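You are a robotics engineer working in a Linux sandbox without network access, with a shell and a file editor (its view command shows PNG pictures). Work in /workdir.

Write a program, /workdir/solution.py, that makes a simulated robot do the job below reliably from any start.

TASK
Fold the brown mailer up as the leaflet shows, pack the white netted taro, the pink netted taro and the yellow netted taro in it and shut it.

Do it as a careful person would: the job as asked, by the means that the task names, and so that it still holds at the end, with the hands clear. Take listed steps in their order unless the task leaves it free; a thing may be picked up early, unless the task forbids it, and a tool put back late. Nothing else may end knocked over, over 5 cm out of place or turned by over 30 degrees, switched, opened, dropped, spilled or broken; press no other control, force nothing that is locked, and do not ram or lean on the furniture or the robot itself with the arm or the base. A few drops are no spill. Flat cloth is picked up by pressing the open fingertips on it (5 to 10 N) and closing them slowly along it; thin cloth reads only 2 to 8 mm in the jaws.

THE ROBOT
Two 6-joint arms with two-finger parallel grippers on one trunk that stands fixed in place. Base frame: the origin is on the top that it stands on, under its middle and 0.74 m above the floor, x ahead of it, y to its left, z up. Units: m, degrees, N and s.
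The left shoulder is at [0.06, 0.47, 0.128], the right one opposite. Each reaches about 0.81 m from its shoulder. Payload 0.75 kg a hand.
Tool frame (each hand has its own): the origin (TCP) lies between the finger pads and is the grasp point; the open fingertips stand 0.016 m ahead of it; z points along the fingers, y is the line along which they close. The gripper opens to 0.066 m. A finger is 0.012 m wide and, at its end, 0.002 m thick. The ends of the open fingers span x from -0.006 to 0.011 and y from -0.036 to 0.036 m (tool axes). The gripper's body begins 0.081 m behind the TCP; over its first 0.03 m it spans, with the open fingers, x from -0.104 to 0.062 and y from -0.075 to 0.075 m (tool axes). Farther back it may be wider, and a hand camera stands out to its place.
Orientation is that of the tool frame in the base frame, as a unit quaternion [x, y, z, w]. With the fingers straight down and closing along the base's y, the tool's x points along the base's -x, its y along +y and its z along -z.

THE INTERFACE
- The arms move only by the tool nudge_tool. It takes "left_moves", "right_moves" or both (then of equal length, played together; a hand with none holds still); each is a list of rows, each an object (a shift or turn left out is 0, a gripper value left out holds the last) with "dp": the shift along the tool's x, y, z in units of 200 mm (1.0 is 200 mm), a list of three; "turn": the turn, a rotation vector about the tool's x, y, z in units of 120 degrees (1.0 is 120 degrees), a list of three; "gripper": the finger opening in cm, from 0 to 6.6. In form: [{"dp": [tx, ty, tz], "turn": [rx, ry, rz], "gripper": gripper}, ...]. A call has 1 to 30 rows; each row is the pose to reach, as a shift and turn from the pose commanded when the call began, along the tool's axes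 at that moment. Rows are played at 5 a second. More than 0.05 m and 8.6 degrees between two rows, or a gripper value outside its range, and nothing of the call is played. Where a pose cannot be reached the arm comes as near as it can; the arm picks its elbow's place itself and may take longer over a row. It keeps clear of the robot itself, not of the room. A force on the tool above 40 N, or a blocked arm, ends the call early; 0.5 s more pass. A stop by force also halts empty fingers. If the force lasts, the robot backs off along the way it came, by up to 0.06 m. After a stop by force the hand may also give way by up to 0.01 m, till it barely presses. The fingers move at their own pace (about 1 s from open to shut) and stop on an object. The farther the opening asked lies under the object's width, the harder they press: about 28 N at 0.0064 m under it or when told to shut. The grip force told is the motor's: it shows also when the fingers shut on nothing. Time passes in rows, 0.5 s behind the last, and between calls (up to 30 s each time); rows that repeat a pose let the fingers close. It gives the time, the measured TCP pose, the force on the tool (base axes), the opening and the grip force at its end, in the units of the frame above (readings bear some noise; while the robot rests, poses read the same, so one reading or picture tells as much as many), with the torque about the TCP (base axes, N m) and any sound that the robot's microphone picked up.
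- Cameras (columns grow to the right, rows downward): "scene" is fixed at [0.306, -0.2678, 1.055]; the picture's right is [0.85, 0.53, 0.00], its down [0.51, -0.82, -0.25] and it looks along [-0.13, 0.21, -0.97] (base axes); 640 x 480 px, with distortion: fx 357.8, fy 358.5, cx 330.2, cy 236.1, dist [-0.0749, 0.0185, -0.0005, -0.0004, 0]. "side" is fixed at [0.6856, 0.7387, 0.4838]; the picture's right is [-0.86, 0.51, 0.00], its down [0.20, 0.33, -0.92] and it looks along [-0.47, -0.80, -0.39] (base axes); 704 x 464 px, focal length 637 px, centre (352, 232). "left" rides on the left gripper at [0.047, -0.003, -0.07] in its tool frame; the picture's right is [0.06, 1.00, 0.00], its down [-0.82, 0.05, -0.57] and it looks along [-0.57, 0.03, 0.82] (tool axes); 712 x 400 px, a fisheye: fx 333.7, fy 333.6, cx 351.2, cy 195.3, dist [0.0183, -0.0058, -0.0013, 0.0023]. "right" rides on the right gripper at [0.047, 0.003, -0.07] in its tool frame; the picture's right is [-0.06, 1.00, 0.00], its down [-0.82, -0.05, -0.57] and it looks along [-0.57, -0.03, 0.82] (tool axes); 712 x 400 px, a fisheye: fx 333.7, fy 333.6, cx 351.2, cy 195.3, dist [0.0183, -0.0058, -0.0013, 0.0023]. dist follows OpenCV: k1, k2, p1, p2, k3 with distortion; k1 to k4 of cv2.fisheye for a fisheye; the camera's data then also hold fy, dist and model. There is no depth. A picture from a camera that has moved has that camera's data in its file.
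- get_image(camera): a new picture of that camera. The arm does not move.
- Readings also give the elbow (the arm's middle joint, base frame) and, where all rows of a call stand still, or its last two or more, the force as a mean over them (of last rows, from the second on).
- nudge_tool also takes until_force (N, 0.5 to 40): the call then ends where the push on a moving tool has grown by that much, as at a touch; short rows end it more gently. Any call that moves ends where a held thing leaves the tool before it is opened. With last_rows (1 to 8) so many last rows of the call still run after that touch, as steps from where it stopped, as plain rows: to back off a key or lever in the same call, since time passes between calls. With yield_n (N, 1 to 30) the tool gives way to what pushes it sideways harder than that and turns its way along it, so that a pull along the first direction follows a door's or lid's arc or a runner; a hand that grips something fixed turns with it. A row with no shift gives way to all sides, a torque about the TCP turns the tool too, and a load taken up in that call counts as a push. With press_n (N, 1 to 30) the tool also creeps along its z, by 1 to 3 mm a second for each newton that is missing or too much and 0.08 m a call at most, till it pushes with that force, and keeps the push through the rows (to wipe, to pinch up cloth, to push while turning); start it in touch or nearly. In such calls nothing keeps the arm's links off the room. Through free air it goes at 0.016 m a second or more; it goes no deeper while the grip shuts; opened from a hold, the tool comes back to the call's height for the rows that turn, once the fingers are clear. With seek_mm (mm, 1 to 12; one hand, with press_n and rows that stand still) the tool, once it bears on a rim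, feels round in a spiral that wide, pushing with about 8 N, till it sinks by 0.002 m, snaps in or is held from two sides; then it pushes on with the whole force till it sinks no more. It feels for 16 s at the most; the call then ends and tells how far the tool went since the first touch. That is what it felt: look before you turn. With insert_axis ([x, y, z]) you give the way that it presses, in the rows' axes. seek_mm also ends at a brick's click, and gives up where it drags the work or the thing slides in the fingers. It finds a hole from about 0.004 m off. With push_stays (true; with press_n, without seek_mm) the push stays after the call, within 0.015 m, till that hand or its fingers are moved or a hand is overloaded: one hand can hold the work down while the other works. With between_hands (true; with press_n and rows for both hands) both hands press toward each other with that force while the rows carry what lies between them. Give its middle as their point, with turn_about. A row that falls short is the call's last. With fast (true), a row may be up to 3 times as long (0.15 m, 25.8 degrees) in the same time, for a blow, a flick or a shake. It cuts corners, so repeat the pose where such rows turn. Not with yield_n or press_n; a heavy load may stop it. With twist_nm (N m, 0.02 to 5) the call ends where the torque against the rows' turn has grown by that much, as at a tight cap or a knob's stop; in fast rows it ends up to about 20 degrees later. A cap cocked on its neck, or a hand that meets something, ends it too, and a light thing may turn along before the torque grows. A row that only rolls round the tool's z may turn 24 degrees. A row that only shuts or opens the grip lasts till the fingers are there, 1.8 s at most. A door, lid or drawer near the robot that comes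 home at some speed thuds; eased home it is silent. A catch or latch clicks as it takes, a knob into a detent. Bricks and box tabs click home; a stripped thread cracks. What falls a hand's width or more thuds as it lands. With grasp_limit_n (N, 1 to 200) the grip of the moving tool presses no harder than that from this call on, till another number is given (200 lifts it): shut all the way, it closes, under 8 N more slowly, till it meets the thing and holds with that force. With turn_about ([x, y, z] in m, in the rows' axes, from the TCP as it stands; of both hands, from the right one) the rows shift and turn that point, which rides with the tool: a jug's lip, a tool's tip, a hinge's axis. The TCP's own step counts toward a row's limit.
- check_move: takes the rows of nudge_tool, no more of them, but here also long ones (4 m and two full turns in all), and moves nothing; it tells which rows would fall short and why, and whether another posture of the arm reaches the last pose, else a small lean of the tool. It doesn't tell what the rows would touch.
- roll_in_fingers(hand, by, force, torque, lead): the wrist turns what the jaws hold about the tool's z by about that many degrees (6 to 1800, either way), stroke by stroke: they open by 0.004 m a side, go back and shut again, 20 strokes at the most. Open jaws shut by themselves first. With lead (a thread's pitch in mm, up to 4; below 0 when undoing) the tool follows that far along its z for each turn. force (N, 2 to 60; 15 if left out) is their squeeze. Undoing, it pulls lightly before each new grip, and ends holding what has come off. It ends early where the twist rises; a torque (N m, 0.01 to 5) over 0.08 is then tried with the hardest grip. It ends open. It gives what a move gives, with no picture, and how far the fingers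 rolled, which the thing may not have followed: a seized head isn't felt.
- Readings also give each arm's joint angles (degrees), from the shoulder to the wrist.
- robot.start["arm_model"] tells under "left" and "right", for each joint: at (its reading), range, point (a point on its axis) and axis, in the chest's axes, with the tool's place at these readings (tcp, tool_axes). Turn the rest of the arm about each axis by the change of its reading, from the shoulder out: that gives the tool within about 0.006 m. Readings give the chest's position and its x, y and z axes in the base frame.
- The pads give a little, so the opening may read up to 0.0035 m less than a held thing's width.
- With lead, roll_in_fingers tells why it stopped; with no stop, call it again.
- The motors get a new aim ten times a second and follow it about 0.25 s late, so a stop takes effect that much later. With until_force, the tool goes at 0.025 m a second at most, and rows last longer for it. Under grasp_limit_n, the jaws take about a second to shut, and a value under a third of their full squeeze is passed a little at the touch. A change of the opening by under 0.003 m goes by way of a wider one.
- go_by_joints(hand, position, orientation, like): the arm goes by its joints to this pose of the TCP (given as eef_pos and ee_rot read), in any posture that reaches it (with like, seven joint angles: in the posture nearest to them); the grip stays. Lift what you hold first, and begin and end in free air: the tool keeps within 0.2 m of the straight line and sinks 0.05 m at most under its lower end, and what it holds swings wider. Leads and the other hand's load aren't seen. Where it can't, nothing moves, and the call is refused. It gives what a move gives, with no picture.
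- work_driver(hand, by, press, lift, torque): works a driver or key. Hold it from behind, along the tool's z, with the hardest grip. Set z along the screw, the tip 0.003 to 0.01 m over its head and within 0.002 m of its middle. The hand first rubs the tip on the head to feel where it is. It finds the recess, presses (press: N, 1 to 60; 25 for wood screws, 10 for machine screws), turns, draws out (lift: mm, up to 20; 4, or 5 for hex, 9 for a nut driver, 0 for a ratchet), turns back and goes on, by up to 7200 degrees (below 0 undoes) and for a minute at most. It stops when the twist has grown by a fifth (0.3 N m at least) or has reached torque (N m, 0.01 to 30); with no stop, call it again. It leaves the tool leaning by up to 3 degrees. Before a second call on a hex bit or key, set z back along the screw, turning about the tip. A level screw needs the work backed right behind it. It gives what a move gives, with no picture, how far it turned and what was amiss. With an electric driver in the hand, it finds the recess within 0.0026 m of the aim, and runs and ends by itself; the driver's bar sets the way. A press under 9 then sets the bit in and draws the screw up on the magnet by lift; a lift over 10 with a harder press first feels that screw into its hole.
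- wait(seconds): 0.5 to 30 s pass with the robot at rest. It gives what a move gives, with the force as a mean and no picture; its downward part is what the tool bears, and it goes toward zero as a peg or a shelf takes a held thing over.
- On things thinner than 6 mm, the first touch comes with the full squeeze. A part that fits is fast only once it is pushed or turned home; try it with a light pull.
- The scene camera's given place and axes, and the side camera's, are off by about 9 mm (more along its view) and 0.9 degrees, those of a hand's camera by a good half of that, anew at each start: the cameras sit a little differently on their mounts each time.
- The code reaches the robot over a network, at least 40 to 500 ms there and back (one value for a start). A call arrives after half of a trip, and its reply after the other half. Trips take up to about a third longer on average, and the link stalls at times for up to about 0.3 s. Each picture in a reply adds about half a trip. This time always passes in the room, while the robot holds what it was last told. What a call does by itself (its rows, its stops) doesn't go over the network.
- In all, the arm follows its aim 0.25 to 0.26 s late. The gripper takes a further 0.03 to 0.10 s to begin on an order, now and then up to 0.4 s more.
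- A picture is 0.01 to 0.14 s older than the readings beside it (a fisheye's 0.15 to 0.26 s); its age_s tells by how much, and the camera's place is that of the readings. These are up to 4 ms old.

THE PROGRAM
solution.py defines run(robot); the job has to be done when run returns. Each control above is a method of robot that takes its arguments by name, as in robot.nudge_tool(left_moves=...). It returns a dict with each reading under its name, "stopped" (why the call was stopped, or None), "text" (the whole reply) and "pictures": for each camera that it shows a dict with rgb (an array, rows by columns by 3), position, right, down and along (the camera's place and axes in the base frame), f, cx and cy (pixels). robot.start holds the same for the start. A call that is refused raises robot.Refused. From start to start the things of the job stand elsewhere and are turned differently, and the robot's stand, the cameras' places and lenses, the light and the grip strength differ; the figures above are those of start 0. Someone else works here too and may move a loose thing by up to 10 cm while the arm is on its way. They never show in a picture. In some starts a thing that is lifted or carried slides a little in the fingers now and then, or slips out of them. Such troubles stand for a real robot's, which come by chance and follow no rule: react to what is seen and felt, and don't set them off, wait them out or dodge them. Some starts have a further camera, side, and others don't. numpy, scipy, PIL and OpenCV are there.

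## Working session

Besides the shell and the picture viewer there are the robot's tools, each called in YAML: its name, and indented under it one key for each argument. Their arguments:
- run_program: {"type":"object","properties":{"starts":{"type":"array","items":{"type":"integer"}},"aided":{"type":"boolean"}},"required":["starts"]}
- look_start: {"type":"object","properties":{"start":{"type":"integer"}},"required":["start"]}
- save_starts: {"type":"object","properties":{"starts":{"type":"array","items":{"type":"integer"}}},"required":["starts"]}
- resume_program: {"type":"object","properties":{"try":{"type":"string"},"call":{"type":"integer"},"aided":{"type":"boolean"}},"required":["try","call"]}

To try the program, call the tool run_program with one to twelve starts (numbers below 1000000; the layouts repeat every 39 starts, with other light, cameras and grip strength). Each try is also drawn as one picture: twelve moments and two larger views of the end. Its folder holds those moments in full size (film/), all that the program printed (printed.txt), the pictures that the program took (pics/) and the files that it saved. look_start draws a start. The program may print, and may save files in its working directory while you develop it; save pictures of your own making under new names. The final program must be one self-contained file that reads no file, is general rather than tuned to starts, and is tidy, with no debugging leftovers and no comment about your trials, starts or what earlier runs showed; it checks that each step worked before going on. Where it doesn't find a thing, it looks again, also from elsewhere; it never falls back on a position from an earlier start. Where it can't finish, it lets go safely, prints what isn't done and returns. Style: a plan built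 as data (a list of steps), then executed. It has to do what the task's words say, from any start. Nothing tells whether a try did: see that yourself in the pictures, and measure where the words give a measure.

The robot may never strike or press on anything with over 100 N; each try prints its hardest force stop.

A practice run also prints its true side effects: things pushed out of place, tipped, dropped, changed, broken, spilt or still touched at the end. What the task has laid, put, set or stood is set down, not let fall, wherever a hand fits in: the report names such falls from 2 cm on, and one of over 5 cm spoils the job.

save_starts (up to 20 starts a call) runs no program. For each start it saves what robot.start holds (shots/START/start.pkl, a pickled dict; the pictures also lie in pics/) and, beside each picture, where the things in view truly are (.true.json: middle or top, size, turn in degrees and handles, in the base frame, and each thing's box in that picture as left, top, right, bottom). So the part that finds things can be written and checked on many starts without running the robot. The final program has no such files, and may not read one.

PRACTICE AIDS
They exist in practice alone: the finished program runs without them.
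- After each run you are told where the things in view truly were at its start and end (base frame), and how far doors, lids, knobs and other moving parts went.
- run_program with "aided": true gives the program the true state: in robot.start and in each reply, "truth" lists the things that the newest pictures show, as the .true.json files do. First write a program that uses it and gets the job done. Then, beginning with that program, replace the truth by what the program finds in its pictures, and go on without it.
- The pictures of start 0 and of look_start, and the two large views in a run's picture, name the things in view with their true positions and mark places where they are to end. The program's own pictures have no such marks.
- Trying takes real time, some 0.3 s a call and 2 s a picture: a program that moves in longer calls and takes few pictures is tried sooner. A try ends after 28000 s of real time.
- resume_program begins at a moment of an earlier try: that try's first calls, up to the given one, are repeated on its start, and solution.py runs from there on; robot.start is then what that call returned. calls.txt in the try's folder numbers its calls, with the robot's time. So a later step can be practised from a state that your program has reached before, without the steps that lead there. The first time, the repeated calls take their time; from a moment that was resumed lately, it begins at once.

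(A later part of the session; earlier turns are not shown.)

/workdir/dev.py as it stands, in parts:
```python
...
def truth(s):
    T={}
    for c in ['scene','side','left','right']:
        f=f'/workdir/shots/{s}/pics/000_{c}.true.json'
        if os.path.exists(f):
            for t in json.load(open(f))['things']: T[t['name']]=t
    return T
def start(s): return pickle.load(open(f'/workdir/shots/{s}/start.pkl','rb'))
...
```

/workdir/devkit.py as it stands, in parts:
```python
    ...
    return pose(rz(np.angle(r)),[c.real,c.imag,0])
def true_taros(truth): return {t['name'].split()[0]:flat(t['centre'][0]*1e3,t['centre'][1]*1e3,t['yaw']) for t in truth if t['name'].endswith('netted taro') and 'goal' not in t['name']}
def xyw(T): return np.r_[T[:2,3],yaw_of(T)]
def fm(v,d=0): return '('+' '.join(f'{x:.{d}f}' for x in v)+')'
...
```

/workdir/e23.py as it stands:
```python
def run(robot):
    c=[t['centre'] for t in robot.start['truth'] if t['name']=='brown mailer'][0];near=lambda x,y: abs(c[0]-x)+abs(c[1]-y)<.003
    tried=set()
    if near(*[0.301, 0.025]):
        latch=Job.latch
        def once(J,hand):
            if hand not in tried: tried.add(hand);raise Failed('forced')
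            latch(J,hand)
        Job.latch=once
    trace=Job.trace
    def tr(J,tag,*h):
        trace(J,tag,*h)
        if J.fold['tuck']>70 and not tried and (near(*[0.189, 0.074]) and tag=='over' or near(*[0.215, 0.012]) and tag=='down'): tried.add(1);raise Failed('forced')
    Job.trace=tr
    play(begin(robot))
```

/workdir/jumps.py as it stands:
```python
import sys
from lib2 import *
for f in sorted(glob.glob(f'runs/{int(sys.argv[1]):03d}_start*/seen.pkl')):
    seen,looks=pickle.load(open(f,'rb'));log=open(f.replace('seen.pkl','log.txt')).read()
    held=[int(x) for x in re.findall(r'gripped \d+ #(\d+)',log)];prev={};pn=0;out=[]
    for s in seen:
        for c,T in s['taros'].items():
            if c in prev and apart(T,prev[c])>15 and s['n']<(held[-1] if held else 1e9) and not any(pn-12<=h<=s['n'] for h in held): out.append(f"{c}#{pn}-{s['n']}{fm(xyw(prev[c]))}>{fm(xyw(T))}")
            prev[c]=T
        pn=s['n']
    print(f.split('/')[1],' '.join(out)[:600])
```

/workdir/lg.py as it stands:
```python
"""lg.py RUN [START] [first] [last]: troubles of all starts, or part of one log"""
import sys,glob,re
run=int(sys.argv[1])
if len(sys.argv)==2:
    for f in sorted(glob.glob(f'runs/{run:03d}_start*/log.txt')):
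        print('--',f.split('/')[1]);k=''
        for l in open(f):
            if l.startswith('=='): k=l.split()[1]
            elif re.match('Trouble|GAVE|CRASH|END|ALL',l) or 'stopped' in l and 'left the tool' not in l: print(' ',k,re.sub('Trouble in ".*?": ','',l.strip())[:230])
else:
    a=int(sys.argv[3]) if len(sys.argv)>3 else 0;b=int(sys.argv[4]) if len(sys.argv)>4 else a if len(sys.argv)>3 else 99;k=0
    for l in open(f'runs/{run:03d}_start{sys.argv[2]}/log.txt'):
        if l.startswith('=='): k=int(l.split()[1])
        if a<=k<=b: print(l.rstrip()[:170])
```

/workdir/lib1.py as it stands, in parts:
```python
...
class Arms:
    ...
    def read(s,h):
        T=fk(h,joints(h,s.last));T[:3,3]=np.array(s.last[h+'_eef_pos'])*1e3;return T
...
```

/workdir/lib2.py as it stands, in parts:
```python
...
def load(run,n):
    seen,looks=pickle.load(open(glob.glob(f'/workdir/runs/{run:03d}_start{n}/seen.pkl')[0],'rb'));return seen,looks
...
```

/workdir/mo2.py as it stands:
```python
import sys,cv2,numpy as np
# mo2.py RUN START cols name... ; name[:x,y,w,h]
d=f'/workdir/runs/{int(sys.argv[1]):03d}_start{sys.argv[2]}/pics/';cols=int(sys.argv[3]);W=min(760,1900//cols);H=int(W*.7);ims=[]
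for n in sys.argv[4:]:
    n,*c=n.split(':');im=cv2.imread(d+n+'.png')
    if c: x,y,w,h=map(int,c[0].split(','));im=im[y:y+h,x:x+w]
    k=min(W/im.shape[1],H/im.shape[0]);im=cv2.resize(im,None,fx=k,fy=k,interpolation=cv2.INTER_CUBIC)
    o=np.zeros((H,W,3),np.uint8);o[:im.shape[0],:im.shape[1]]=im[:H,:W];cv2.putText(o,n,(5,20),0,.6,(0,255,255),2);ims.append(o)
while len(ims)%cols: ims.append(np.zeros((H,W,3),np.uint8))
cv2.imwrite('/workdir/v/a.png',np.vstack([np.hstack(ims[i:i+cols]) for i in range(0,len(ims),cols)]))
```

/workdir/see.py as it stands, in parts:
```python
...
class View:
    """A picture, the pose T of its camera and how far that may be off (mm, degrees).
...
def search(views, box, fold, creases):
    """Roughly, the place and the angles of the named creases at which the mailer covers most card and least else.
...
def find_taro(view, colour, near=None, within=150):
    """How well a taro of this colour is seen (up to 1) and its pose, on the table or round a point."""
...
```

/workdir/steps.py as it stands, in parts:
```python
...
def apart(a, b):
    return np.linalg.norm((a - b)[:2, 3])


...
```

```bash
cd /workdir && sed -n 622,645p runs/052_start43/calls.txt | cut -c1-220; python lg.py 052 59 16 | cut -c1-140; python lg.py 052 52 16 19 | cut -c1-140 | grep -v stroke
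```

```text
622 961.7 s check_move
623 963.1 s nudge_tool
624 967.2 s nudge_tool
625 968.0 s nudge_tool
626 968.9 s go_by_joints
627 969.7 s nudge_tool
628 969.8 s check_move
629 971.2 s nudge_tool
630 971.3 s check_move
631 972.2 s nudge_tool
632 974.8 s nudge_tool
633 976.1 s nudge_tool
634 977.0 s go_by_joints
635 978.1 s wait
636 978.2 s get_image
637 979.5 s wait
638 979.6 s get_image
639 980.9 s wait
640 981.0 s get_image
641 987.9 s nudge_tool
642 988.9 s nudge_tool
643 989.9 s nudge_tool
644 990.9 s nudge_tool
645 991.7 s nudge_tool
== 16 roll over the right side wall
[look (246 -0 90) #442] d(-0 -0 0) front=84 back=85
[look (247 0 90) #454] d(-1 -1 0) back=91
[under #461] d(17 -3 0) t3 |e(-3 -1 -1) F(-4 3 1) g0
[top #467] d(-1 -3 1) t2 fe-=90 o-=90 t-=92 i-=16 be-=90 |e(1 1 -2) F(-1 2 2) g34
[dwelt #470] d(-3 -4 1) t1 t-=98 i-=57 |e(-2 -4 -1) F(2 -0 1) g35
[rolled #472] d(-3 -2 1) t1 t-=70 i-=103 |e(2 -3 3) F(4 -4 6) g17
[squeezed #475] d(-4 -2 1) t1 i-=106 |e(-1 -2 -0) F(-2 -3 14) g13
[stroke #478] d(-4 -1 1) t1 |e(-1 -1 0) F(-1 -3 12) g12
[stroke #481] d(-4 -1 1) |e(-2 0 -1) F(-2 -4 10) g12
[stroke #484] d(-4 -1 1) |e(-2 1 -1) F(-0 -3 14) g12
[stroke #487] d(-4 -1 1) |e(-2 1 2) F(-4 -3 18) g12
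[squeezed #493] d(-4 -8 1) t7 lid=6 |e(-2 -4 -0) F(-1 -2 -7) g12
[stroke #496] d(-4 -8 1) t6 i-=110 |e(-2 -5 1) F(-5 0 -0) g9
[stroke #499] d(-4 -7 2) t5 lid=4 |e(-3 -5 3) F(-1 -0 3) g9
[stroke #502] d(-4 -7 2) t3 |e(-2 -5 4) F(-3 -1 2) g9
[stroke #505] d(-4 -6 2) t1 |e(-2 -5 4) F(-2 -1 4) g9
[squeezed #511] d(-3 -5 2) t4 t-=76 i-=104 |e(-2 -2 -0) F(-4 -5 2) g9
[stroke #514] d(-3 -4 2) t1 lid=1 |e(-1 -2 -1) F(-5 -3 4) g9
[stroke #517] d(-3 -3 2) |e(-1 -1 1) F(-3 -4 5) g9
[stroke #520] d(-2 -3 2) |e(-1 -1 4) F(-6 -4 11) g9
[stroke #523] d(-2 -3 2) |e(-1 -1 7) F(-8 -2 13) g9
[squeezed #529] d(-2 -3 2) t4 t-=79 i-=101 lid=4 |e(-1 1 -1) F(-6 -1 -1) g9
[stroke #532] d(-1 -3 2) t3 |e(0 1 1) F(-5 -0 2) g9
[stroke #535] d(-1 -2 2) t1 lid=0 |e(0 0 2) F(-8 0 3) g9
[stroke #538] d(-1 -2 2) |e(1 -0 4) F(-6 -1 7) g9
   #540 heard: click, click
[stroke #541] d(-1 -2 2) |e(1 -0 7) F(-6 -1 10) g9
[opened #545] d(-4 -2 1) t1 |e(8 5 6) F(-1 0 -4) g30
[seat #557] d(-5 -2 1) |e(2 1 1) F(2 -1 3) g0
[look (248 -6 90) !t-+7 #574] d(-1 -1 -0)
== 16 roll over the right side wall
[look (253 4 90) #506] d(-0 -0 -0)
[under #512] d(6 1 0) t8 |e(-3 -0 -2) F(-4 3 2) g0
[top #519] d(2 -0 0) be-=90 o-=89 t-=98 i-=12 fe-=89 |e(-1 1 -1) F(2 -0 5) g35
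[dwelt #522] d(1 -0 -0) i-=62 |e(-4 1 -0) F(-0 2 0) g35
[rolled #524] d(1 -0 -0) t-=70 i-=106 |e(4 -0 4) F(3 -2 6) g15
EXC Failed('forced') ['roll_side:1280', 'finish_side:1296', 'once:1639']
Trouble in "roll over the right side wall": forced
[look (253 5 90) !t-+17 !i--12 #546] d(1 -0 -0)
== 17 lock the right side wall
[look (252 4 90) !t-+17 !i--12 #558] d(-1 -0 -0) t1
[squeezed #565] d(-3 -1 -0) t2 |e(-0 -0 2) F(-0 1 -3) g21
   #578 heard: click, click
[opened #581] d(2 -1 -0) t3 i-=99 |e(-1 -1 0) F(-2 1 -2) g30
[seat #593] d(3 -3 -1) t3 t-=89 i-=91 |e(3 -2 11) F(1 -0 16) g0
[look (256 7 90) #610] d(0 -0 -0)
== 18 roll over the left side wall
[look (247 1 90) #630] d(1 -0 -0)
[look (249 3 90) #641] d(1 -1 -0) lid=3
[under #646] d(-7 -1 -0) t7 |e(3 -2 -1) F(5 2 2) g0
[top #651] d(-3 -6 -1) fe+=90 o+=90 t+=98 be+=90 i+=8 |e(-2 -1 -1) F(3 2 3) g34
[dwelt #654] d(-1 -5 -1) i+=58 |e(1 1 2) F(-3 0 0) g34
[rolled #656] d(-2 -5 -1) t+=70 i+=110 |e(-6 1 6) F(-6 -2 7) g18
EXC Failed('forced') ['roll_side:1280', 'finish_side:1296', 'once:1639']
Trouble in "roll over the left side wall": forced
   #657 heard: click, click
[look (254 2 89) #678] d(0 0 -0) t+=80 i+=99
== 19 lock the left side wall
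[look (255 1 90) #690] d(-0 -0 -0)
[squeezed #697] d(1 -1 -0) |e(1 -1 2) F(-3 -3 -1) g18
[squeezed #715] d(0 -2 -1) |e(-1 -0 1) F(-1 -1 0) g9
[squeezed #733] d(2 -3 -0) t1 t+=83 |e(1 -1 1) F(-1 -1 -1) g9
[squeezed #751] d(1 -3 -1) |e(-0 -1 2) F(-0 0 0) g8
[squeezed #769] d(0 -3 -0) i+=96 |e(-0 -1 2) F(4 1 4) g9
[squeezed #787] d(2 -3 -0) t1 |e(1 1 0) F(0 2 0) g9
[opened #804] d(1 -4 -0) |e(-0 -1 0) F(3 1 1) g31
[seat #814] d(1 -4 -1) t+=90 i+=90 |e(-0 0 9) F(2 0 17) g0
[seat #829] d(1 -4 -1) |e(-1 -1 12) F(3 2 20) g0
[look (259 2 89) #846] d(-0 -0 -0)
[look (247 -1 90) #866] d(0 -0 0)
[look (247 -1 90) #878] d(0 -0 -0)
[squeezed #887] d(1 -2 -0) |e(2 1 2) F(-4 -2 -2) g18
[squeezed #905] d(2 -3 -0) |e(1 1 -1) F(-3 -1 0) g8
[squeezed #923] d(1 -4 -0) |e(0 -0 1) F(-6 -4 0) g9
[squeezed #941] d(1 -3 0) |e(0 0 -1) F(-5 -5 -1) g9
[squeezed #959] d(1 -5 -0) |e(0 -0 -1) F(-3 -2 -4) g8
[squeezed #977] d(1 -6 -1) |e(-0 -1 0) F(-7 -3 0) g9
[opened #994] d(2 -4 -0) |e(-1 -1 -0) F(3 1 0) g30
[seat #1004] d(1 -4 -0) t+=93 i+=87 |e(-2 0 9) F(-1 0 15) g0
[seat #1019] d(1 -4 -0) |e(-2 2 12) F(1 1 18) g0
[look (251 0 89) #1036] d(0 -0 -0)
```

```bash
cd /workdir && python lg.py 052 53 26 27 | cut -c1-150;python lg.py 052 54 26 27 | cut -c1-150; for s in 52 56 57 59 61; do python lg.py 052 $s 23 27 | grep -E 'wing #|over #|^\[look.*lid|pressed|down #' | cut -c1-130; echo; done
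```

```text
== 26 tuck the lid in
[look (239 3 90) !w+-12 #996] d(-0 1 0)
[over #1003] d(0 -0 0) back=91 lid=34 tuck=87 |e(0 -0 6) F(-6 3 3) g54
EXC Failed('forced') ['shut:1425', 'tr:1645']
Trouble in "tuck the lid in": forced
[look (237 -1 89) !w+-9 #1017] d(0 0 -0) lid=18 tuck=52
[over #1023] d(-0 2 -0) lid=40 tuck=76 |e(-0 -5 4) F(-7 2 1) g53
[look (236 -2 89) !w+-9 #1027] d(-0 1 -0)
[backed #1032] d(0 1 0) |e(0 -0 1) F(-6 1 -2) g0
[down #1065] d(-2 -6 -1) lid=88 tuck=91 |e(1 2 -1) F(7 -4 0) g66
[pressed #1068] d(-1 -8 -2) lid=91 |e(1 1 6) F(3 -2 2) g66
[look (245 -2 88) !w--7 !w+-10 !lid-5 #1082] d(0 -0 -0)
== 27 press the lid shut
ALL DONE
END {'i-': 87, 't-': 92, 'front': 85, 'o-': 90, 'fe+': 90, 'fe-': 90, 'be-': 90, 'o+': 90, 't+': 88, 'w-': 91, 'i+': 91, 'be+': 90, 'back': 91, 'w+': 
== 26 tuck the lid in
[look (242 1 91) #878] d(1 -0 0)
[over #885] d(1 0 -0) lid=39 tuck=78 |e(1 -5 4) F(-1 0 3) g54
[look (241 1 91) !w+-7 #889] d(0 0 -0)
[backed #896] d(1 0 -0) |e(0 -0 -0) F(-1 -1 -4) g0
[down #929] d(1 5 -1) lid=89 tuck=90 |e(-1 -2 1) F(0 -0 -3) g66
EXC Failed('forced') ['shut:1443', 'tr:1645']
Trouble in "tuck the lid in": forced
[look (241 1 88) !w+-11 !lid+7 !tuck-9 #951] d(0 -0 0)
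== 27 press the lid shut
ALL DONE
END {'front': 86, 'fe+': 90, 'o+': 90, 'fe-': 90, 't+': 93, 'i+': 86, 'i-': 88, 'o-': 90, 't-': 91, 'back': 91, 'be+': 90, 'be-': 90, 'w+': 89, 'lid':
[look (251 3 90) #1170] d(0 -0 0) lid=-2
[wing #1176] d(3 2 0) w-=148 |e(-2 -7 -0) F(1 -3 -2) g0
[wing #1212] d(0 5 0) t1 w+=147 |e(2 -4 -1) F(-1 -4 -2) g0
[look (229 2 90) #1249] d(1 -0 0) lid=2 tuck=51
[over #1276] d(0 -1 -0) back=91 lid=38 tuck=83 |e(1 -3 3) F(-8 4 1) g53
[down #1316] d(-1 -6 -6) lid=85 tuck=93 |e(0 -0 1) F(8 -3 3) g64
[pressed #1319] d(-1 -6 -6) lid=91 tuck=88 |e(0 -1 7) F(3 -1 3) g63
[look (246 -0 84) !w--13 !lid-5 #1333] d(0 -0 -0)

[wing #684] d(2 5 -0) t1 w-=146 |e(-3 -5 -0) F(-1 -3 -3) g0
[wing #721] d(2 18 4) back=91 w+=121 lid=-3 |e(-1 -9 4) F(-3 -6 -4) g0
[wing #777] d(0 6 1) w+=153 |e(2 -1 -1) F(-2 -3 -0) g0
[look (221 1 91) !w--8 #835] d(0 0 -0) lid=2 tuck=49
[over #862] d(-1 2 1) lid=43 tuck=73 |e(0 -4 2) F(-5 2 2) g53
[down #906] d(1 -5 -3) lid=90 tuck=90 |e(-1 0 -1) F(9 -4 0) g66
[pressed #909] d(1 -4 -3) |e(-0 -1 7) F(3 -2 0) g66
[look (248 -3 89) !w--14 !lid-5 #923] d(-0 -0 -0)

[wing #785] d(2 2 0) w-=152 |e(-1 -4 -1) F(3 -5 -0) g0
[wing #821] d(-2 3 -0) w+=149 |e(3 -3 -1) F(-0 -3 -2) g0
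[look (224 -1 91) #856] d(-0 0 -0) lid=2 tuck=51
[over #881] d(0 -0 -1) lid=38 tuck=82 |e(0 -4 4) F(-5 2 2) g54
[down #925] d(-0 2 -4) lid=88 tuck=91 |e(-1 -1 -1) F(-8 4 -0) g66
[pressed #928] d(1 1 -4) lid=91 tuck=88 |e(1 -0 6) F(-3 -0 12) g66
[look (243 2 86) !w--7 !lid-6 #942] d(-1 -1 -0)

[look (249 -5 88) !t-+7 #795] d(-1 -1 0) lid=-3
[wing #804] d(2 2 0) t1 w-=146 |e(-4 -7 -0) F(1 -4 -2) g0
[wing #840] d(-1 1 -0) w+=150 |e(1 -5 -1) F(-3 -2 -3) g0
[look (227 -5 88) !t-+7 !w++12 #878] d(-0 -1 0) lid=2 tuck=49
[over #905] d(-1 -0 0) lid=39 tuck=80 |e(0 -2 3) F(-6 2 1) g52
[down #943] d(1 -14 -8) lid=84 tuck=94 |e(1 -0 1) F(9 -4 2) g64
[pressed #946] d(0 -14 -8) lid=91 tuck=88 |e(-1 -0 6) F(2 -1 4) g64
[look (255 1 82) !w++9 !lid-4 #960] d(-1 -0 0)

[wing #841] d(4 3 1) w-=148 |e(-2 -4 -1) F(1 -4 -3) g0
[wing #874] d(-1 4 0) w+=148 |e(0 -4 -0) F(-1 -3 -2) g0
[look (230 2 95) !w--7 #910] d(0 -0 -0) lid=1 tuck=53
[over #934] d(0 -0 0) back=91 lid=36 tuck=85 |e(4 1 5) F(-7 4 2) g53
[down #984] d(-1 4 -2) lid=86 tuck=93 |e(0 1 0) F(-0 1 3) g64
[pressed #987] d(-1 4 -2) lid=91 tuck=88 |e(-0 1 5) F(3 -2 2) g63
[look (237 -4 90) !lid-5 !w--16 #1001] d(0 -1 0)
```

```bash
cd /workdir && python lg.py 052 56 24 | cut -c1-150; ls runs/052_start56/pics | grep png | awk -F_ '$1>700 && $1<790' | tr '\n' ' '; python jumps.py 052; grep -c "left the tool" runs/05[12]*/log.txt | tr '\n' ' '; grep -h -B1 -A1 "thud" runs/052*/log.txt | head
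```

```text
== 24 fold in the left wing of the lid
[look (241 4 91) #711] d(0 -1 -0) t1
   #718 stopped stopped in row 12 (left hand): the held thing left the tool; the commanded pose is now the measured one
[wing #721] d(2 18 4) back=91 w+=121 lid=-3 |e(-1 -9 4) F(-3 -6 -4) g0
[look (231 -1 91) !w--7 #736] d(0 -0 -0) w+=66
[look (241 -0 91) !w--8 #756] d(0 -0 -0)
[look (236 -2 91) !w--8 #768] d(0 -0 0)
[wing #777] d(0 6 1) w+=153 |e(2 -1 -1) F(-2 -3 -0) g0
[look (231 -3 91) !w--8 #792] d(0 -1 -0) w+=92
707_scene.png 709_right.png 718_scene.png 729_scene.png 731_left.png 733_right.png 743_scene.png 745_left.png 755_scene.png 766_scene.png 768_left.png 770_right.png 786_scene.png 788_left.png 052_start43 
052_start52 
052_start53 
052_start54 
052_start56 
052_start57 
052_start59 
052_start61 
runs/051_start0/log.txt:4 runs/051_start10/log.txt:2 runs/051_start11/log.txt:2 runs/051_start12/log.txt:0 runs/051_start2/log.txt:1 runs/051_start21/log.txt:4 runs/051_start29/log.txt:3 runs/051_start3/log.txt:0 runs/051_start30/log.txt:2 runs/051_start4/log.txt:3 runs/051_start8/log.txt:2 runs/051_start9/log.txt:4 runs/052_start43/log.txt:0 runs/052_start52/log.txt:0 runs/052_start53/log.txt:0 runs/052_start54/log.txt:2 runs/052_start56/log.txt:2 runs/052_start57/log.txt:0 runs/052_start59/log.txt:1 runs/052_start61/log.txt:3 
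```

```bash
cd /workdir && python mo2.py 52 56 3 707_scene:200,130,260,190 709_right 718_scene:200,130,260,190; cp v/a.png v/b.png; python mo2.py 52 43 3 591_scene:200,100,280,200 595_scene:200,100,280,200 606_scene:200,100,280,200; python -c "
import cv2,numpy as np
cv2.imwrite('v/a.png',np.vstack([cv2.imread('v/b.png'),cv2.imread('v/a.png')]))"; ls runs/052_start43/pics | grep png | awk -F_ '$1>560 && $1<620' | tr '\n' ' '
```

```text
561_scene.png 564_scene.png 567_scene.png 570_scene.png 573_scene.png 579_scene.png 582_scene.png 585_scene.png 588_scene.png 591_scene.png 595_scene.png 606_scene.png 619_scene.png 
```

View /workdir/v/a.png

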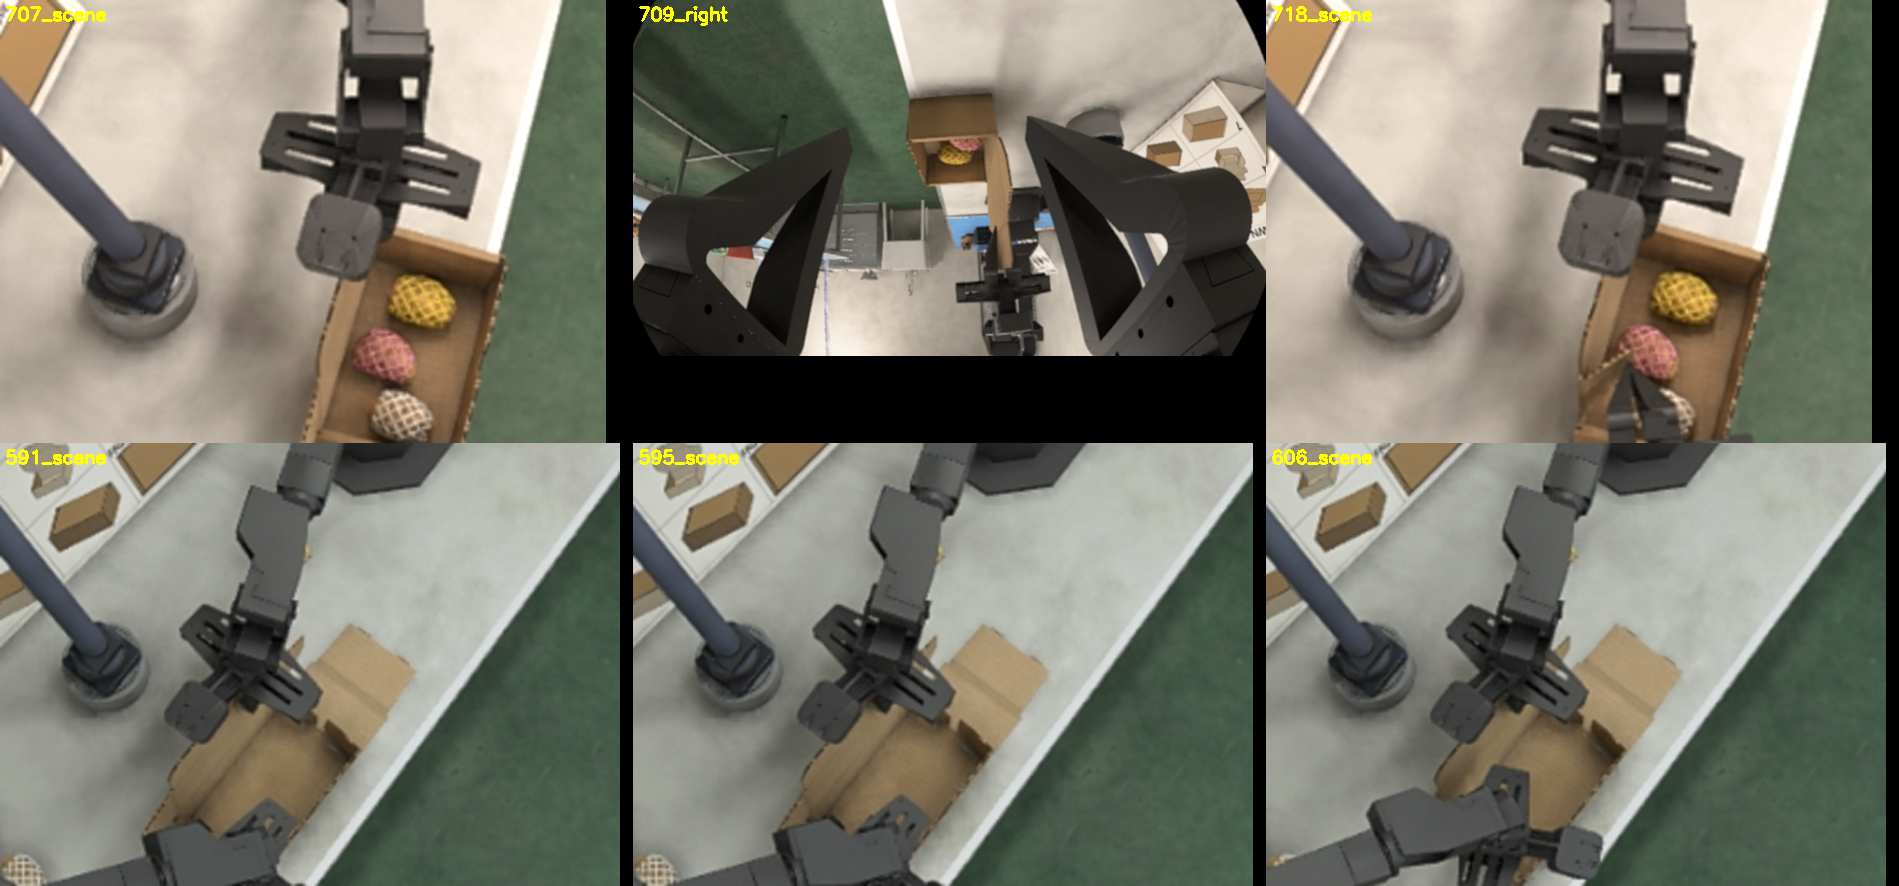

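```bash
cd /workdir && python mo2.py 52 56 3 743_scene:200,100,260,190 745_left 755_scene:200,100,260,190; cp v/a.png v/b.png; python mo2.py 52 43 3 633_scene:200,100,280,200 635_left 643_scene:200,100,280,200; python -c "
import cv2,numpy as np
cv2.imwrite('v/a.png',np.vstack([cv2.imread('v/b.png'),cv2.imread('v/a.png')]))"
```

```text
(no output)
```

View /workdir/v/a.png

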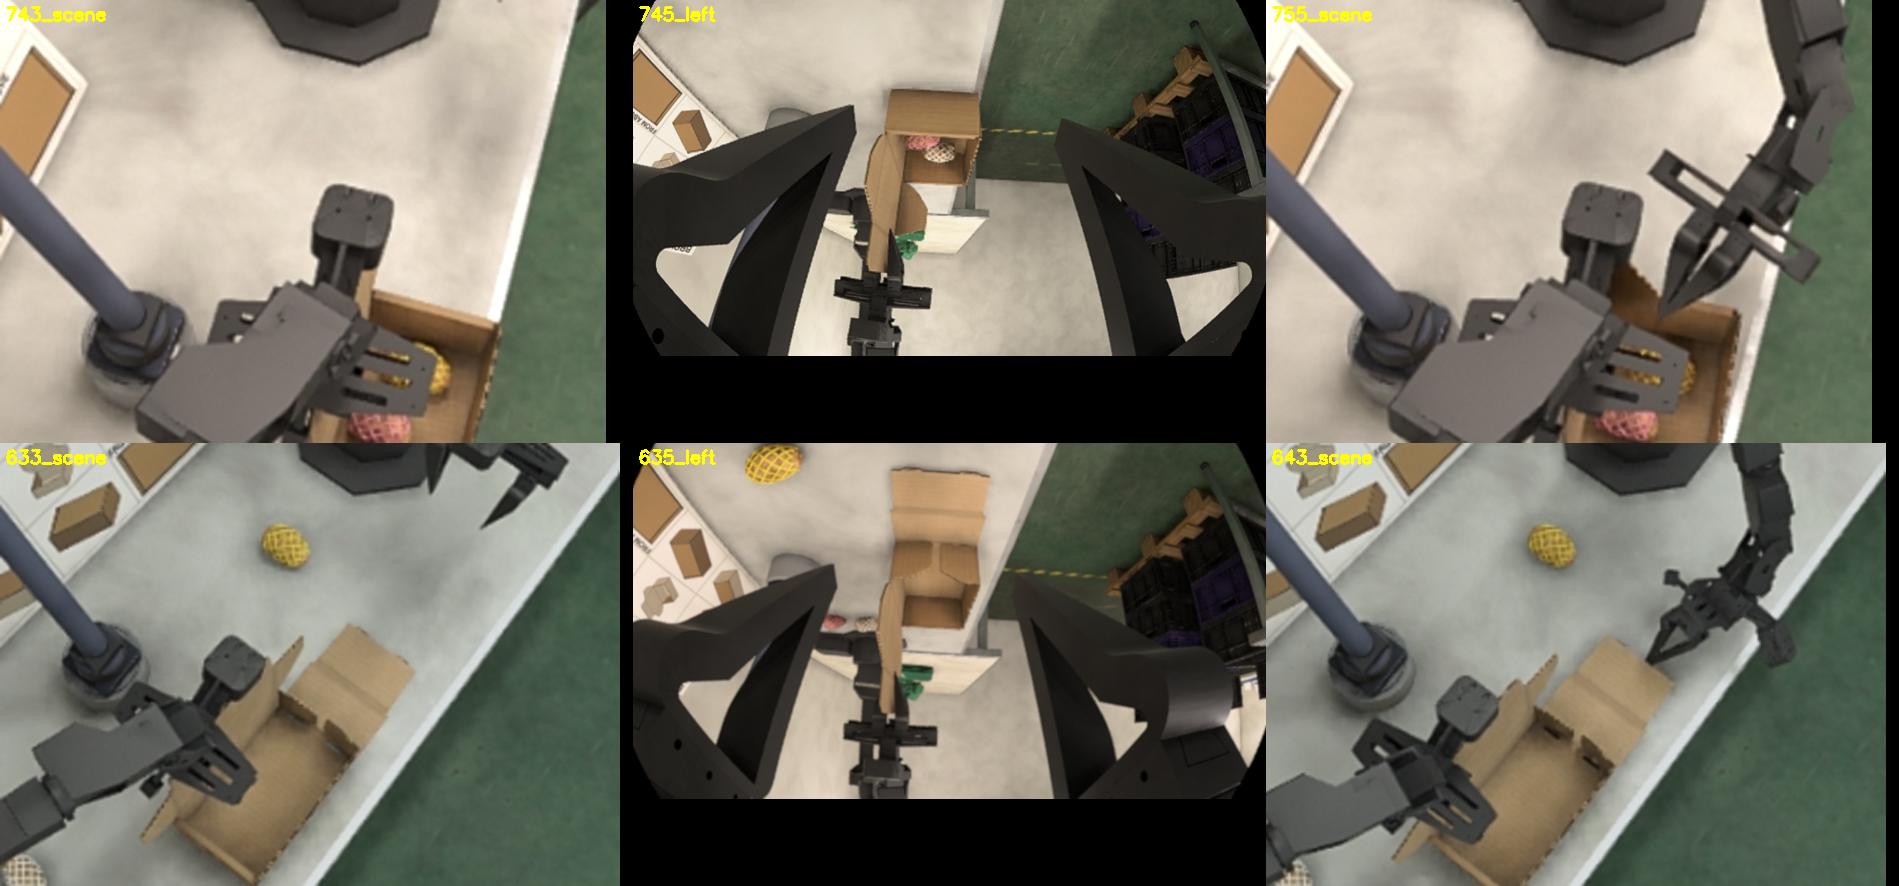

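```bash
cd /workdir && cat jumps.py; sed -n 176,290p see.py
```

```text
import sys
from lib2 import *
for f in sorted(glob.glob(f'runs/{int(sys.argv[1]):03d}_start*/seen.pkl')):
    seen,looks=pickle.load(open(f,'rb'));log=open(f.replace('seen.pkl','log.txt')).read()
    held=[int(x) for x in re.findall(r'gripped \d+ #(\d+)',log)];prev={};pn=0;out=[]
    for s in seen:
        for c,T in s['taros'].items():
            if c in prev and apart(T,prev[c])>15 and s['n']<(held[-1] if held else 1e9) and not any(pn-12<=h<=s['n'] for h in held): out.append(f"{c}#{pn}-{s['n']}{fm(xyw(prev[c]))}>{fm(xyw(T))}")
            prev[c]=T
        pn=s['n']
    print(f.split('/')[1],' '.join(out)[:600])
        total += step
        box = twisted(np.r_[step[:2], 0, 0, 0, step[2]], box[:3, 3]) @ box
        for name, change in zip(creases, step[3:]):
            fold[name] = fold.get(name, 0) + change
        for view, change in zip(views, step[3 + len(creases):].reshape(-1, 6)):
            view.T = twisted(change, view.T[:3, 3]) @ view.T
    share = (found & (np.abs(miss - J @ step) < 1.5)).sum() / max(len(miss), 80)
    return box, fold, share, covariance


def ear_angle(view, box, fold, ear):
    """An ear stands before other card, so it is found by the contrast at its edges."""
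    down, right = np.gradient(np.log(view.rgb[..., 0]))
    free = carried_by(ear) & (np.abs(POINTS[:, 0]) > 100)

    def contrast(angle):
        M, faces = placed(box, {**fold, ear: angle})
        px = view.project(faces[:, free])
        along = view.project(faces[:, free] + np.einsum('nij,nj->ni', M[free, :3, :3], TANGENTS[free])) - px
        a, b = np.moveaxis(along, -1, 0) / np.linalg.norm(along, axis=-1)
        x, y = sample(right, px), sample(down, px)
        return (np.abs(x * b - y * a) - np.abs(x * a + y * b)).max(0).clip(0, 0.04).mean()
    return max(range(-25, 110, 2), key=contrast)


def find_blank(view):
    """The rough pose of the flat blank, by matching its shape at all turns."""
    xs, ys = np.arange(-300, 800, 6.), np.arange(-660, 660, 6.)
    card = (view.from_above(view.brown, xs, ys) > 0.2) * 2. - 1
    card[view.from_above(view.dark, xs, ys) > 0] = 0
    best = (-np.inf, None)
    for yaw in range(0, 360, 4):
        shape = np.zeros((111, 111), np.float32)
        for _, _, _, outline in PANELS.values():
            cells = np.array(outline) @ rz(np.radians(yaw))[:2, :2].T / 6 + 55
            cv2.fillPoly(shape, [np.round(cells[:, ::-1]).astype(np.int32)], 1)
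        _, score, _, (j, i) = cv2.minMaxLoc(cv2.matchTemplate(card.astype(np.float32), shape, cv2.TM_CCORR))
        best = max(best, (score / shape.sum(), flat(xs[i + 55], ys[j + 55], yaw)), key=lambda b: b[0])
    return best


def hand_camera(hand, read, picture, error):
    """The true pose of a hand's camera."""
    mounted = inv(forward(hand, read)) @ camera_pose(picture)
    return corrected(hand, read, error) @ twisted(error[12:], mounted[:3, 3]) @ mounted


def calibrate(shots, blank):
    """From (hand, joints, picture) of the flat blank: the errors of both arms, the blank's pose, and for each arm
    how many of its pictures agree with these."""
    spread = np.r_[np.tile([0.7, 0.5, 0.5, 2.5, 2.5, 2.5, 6, 6, 3, 0.2, 0.3, 0.2, 5, 5, 5, 0.4, 0.4, 0.4], 2), 10, 10, 1.5]
    x, equations, misses = np.zeros(len(spread)), {}, {}

    def unpack(x):
        return dict(zip(HANDS, (x[:18], x[18:36]))), twisted(np.r_[x[36:38], 0, 0, 0, x[38]], blank[:3, 3]) @ blank

    def miss(x, shot, measured):
        errors, B = unpack(x)
        T, M = hand_camera(*shot, errors[shot[0]]), B @ measured
        return np.r_[(M - T)[:3, 3], np.degrees(rotvec(M[:3, :3] @ T[:3, :3].T))]
    for reaches in ((40, 28, 18, 10, 6, 4, 3), (14, 8, 4, 3)):
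        for k, shot in enumerate(shots):
            errors, B = unpack(x)
            view = View(shot[2], hand_camera(*shot, errors[shot[0]]), (15, 3))
            _, _, share, covariance = fit([view], B, {}, {}, reaches)
            if share < 0.6:
                continue
            whiten = np.linalg.inv(np.linalg.cholesky(covariance[3:, 3:] + np.diag([0.6] * 3 + [0.15] * 3) ** 2))
            r, *nudged = [whiten @ miss(x + 1e-3 * e, shot, inv(B) @ view.T) for e in [0, *np.eye(len(x))]]
            J = (nudged - r).T / 1e-3
            equations[k], misses[k] = (J, J @ x - r), 0
            for _ in range(5):
                A, b = (np.concatenate([e[i] / np.hypot(1, misses[j] / 5) for j, e in equations.items()]) for i in (0, 1))
                x = np.linalg.solve(A.T @ A + np.diag(spread**-2.), A.T @ b)
                misses = {j: np.linalg.norm(e[0] @ x - e[1]) for j, e in equations.items()}
    return *unpack(x), {h: sum(m < 7 for k, m in misses.items() if shots[k][0] == h) for h in HANDS}


def table_edge(view):
    """The x at which the light table ends."""
    xs = np.arange(200, 560.)
    light = view.from_above(view.rgb.min(2), xs, np.arange(-420, 421, 10.)) > 0.55
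    light = ndimage.binary_opening(light, np.ones((25, 1), bool))
    return np.median([xs[column].max() for column in light.T if column.any()])


def find_taro(view, colour, near=None, within=150):
    """How well a taro of this colour is seen (up to 1) and its pose, on the table or round a point."""
    xs, ys = np.arange(-100, 440, 2.), np.arange(-600, 600, 2.)
    if near is not None:
        xs, ys = (c + np.arange(-within - 44, within + 45, 2.) for c in near[:2])
    red, green, blue = (ndimage.gaussian_filter(view.from_above(view.rgb[..., c], xs, ys, 19), 1.3) + 0.01 for c in range(3))
    a, b = (red - green) / red, (green - blue) / red
    skin = {'pink': a - b > 0.13, 'yellow': (b > 0.28) & (a > 0),
            'white': (a + b > 0.07) & (a + b < 0.26) & (np.abs(a - b) < 0.1)}[colour] & (red > 0.4)
    if colour == 'white':
        skin &= view.from_above((view.lens['rgb'].max(2) > 250) * 1., xs, ys, 19) < 0.9
    x, y = np.meshgrid(*[np.arange(-44, 45, 2.)] * 2, indexing='ij')
    best = (-np.inf, None)
    for yaw in range(-90, 90, 6):
        r = np.hypot((x * cosd(yaw) + y * sind(yaw)) / 31, (y * cosd(yaw) - x * sind(yaw)) / 22)
        inside, ring = np.clip(1.1 - r**2, 0, None), (r > 1.15) & (r < 1.4)
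        shape = (inside / inside.sum() - 0.7 * ring / ring.sum()).astype(np.float32)
        _, score, _, (j, i) = cv2.minMaxLoc(cv2.matchTemplate(skin.astype(np.float32), shape, cv2.TM_CCORR))
        best = max(best, (score, flat(xs[i + 22], ys[j + 22], yaw)), key=lambda b: b[0])
    return best
```

```bash
cd /workdir && cat > jumps0.py <<'E'
import sys
from lib2 import *
from dev import truth
for f in sorted(sum([glob.glob(f'runs/{int(a):03d}_start*/seen.pkl') for a in sys.argv[1:]],[])):
    n=int(re.search(r'start(\d+)',f)[1]);seen,looks=pickle.load(open(f,'rb'));t=truth(n%39);log=open(f.replace('seen.pkl','log.txt')).read()
    if not seen: continue
    d=[np.hypot(*(T[:2,3]-np.array(t[c+' netted taro']['centre'][:2])*1e3)) for c,T in seen[0]['taros'].items() if c+' netted taro' in t]
    m=re.search(r'survey \((\S+) (\S+)',log);b=np.hypot(*(np.array([float(m[1]),float(m[2])])-np.array(t['brown mailer']['centre'][:2])*1e3))
    print(f.split('/')[1],fm(d),round(b),end='; ')
E
OMP_NUM_THREADS=1 timeout 500 python jumps0.py 49 50 51 52
```

```text
049_start1 (8 8 5) 6; 049_start16 (1 1 4) 2; 049_start19 (3 3 4) 4; 049_start29 (2 1 1) 1; 049_start6 (6 6 7) 6; 049_start7 (4 4 4) 4; 050_start0 (2 2 2) 1; 050_start2 (4 5 11) 7; 050_start21 (3 3 3) 2; 050_start25 (3 2 3) 3; 050_start29 (1 1 1) 1; 050_start3 (4 3 5) 3; 050_start30 (4 4 4) 4; 050_start32 (2 1 3) 3; 050_start4 (5 5 6) 6; 050_start5 (7 7 6) 6; 051_start0 (2 2 2) 1; 051_start12 (4 4 3) 3; 051_start29 (1 1 1) 1; 051_start3 (4 3 5) 3; 051_start8 (4 5 4) 4; 052_start43 (3 3 4) 4; 052_start52 (1 1 2) 2; 052_start53 (3 3 4) 4; 052_start54 (7 5 2) 4; 052_start56 (2 2 4) 4; 052_start57 (7 6 4) 5; 052_start59 (7 4 8) 7; 052_start61 (5 5 6) 5; 
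```

```bash
cd /workdir && python - <<'E'
import glob,re,collections
c=collections.Counter()
for f in sorted(glob.glob('runs/049*/log.txt')+glob.glob('runs/05*/log.txt')):
    n=0
    for l in open(f):
        if re.match(r'   (white|pink|yellow) \d',l): n+=1
        elif l.startswith('[gripped'):
            c[n]+=1
            if n>2: print(f,l[:24],n,end='; ')
            n=0
        elif l.startswith(('[look','==')): n=0
print(c)
E
```

```text
runs/049_start1/log.txt [gripped 0 #697] d(-0 0  3; runs/050_start25/log.txt [gripped 0 #684] d(-0 -0 3; runs/050_start25/log.txt [gripped 0 #786] d(-0 -0 3; runs/051_start21/log.txt [gripped 0 #667] d(-1 0  3; runs/051_start30/log.txt [gripped 30 #725] d(1 -0 3; Counter({2: 177, 3: 5})
```

```bash
cd /workdir && cat > t30.py <<'E'
import sys,time
from lib2 import *
bad=0;n=0;tt=0
for f in sorted(glob.glob('runs/052_start*/seen.pkl'))+sorted(glob.glob('runs/049_start*/seen.pkl')):
    seen,looks=pickle.load(open(f,'rb'));o=[]
    for L in looks[::2]:
        s=seen[L['views'][0]]
        if L['fold']['lid']>20 or any(abs(T[1,3])<100 for T in s['taros'].values()) and L['fold']['back']>45: continue
        v=View(dict(s['lens'],rgb=cv2.imdecode(s['png'],1)),s['T'])
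        for c,T in s['taros'].items():
            t=time.process_time();sc,P=find_taro(v,c);tt+=time.process_time()-t;n+=1
            if apart(P,T)>20 and sc>.6: o.append(f"{c[0]}#{s['n']}:{sc:.2f}:{apart(P,T):.0f}")
    print(f.split('/')[1],' '.join(o)[:300],flush=True)
print(n,tt/n)
E
OMP_NUM_THREADS=1 timeout 560 python t30.py
```

```text
052_start43 
052_start52 
052_start53 
052_start54 
052_start56 
052_start57 
052_start59 
052_start61 p#198:0.66:588 p#244:0.65:588 p#294:0.67:588 w#359:0.62:217 p#672:0.60:588
049_start1 
049_start16 
049_start19 
049_start29 
049_start6 
049_start7 
498 0.24238950122489988
```

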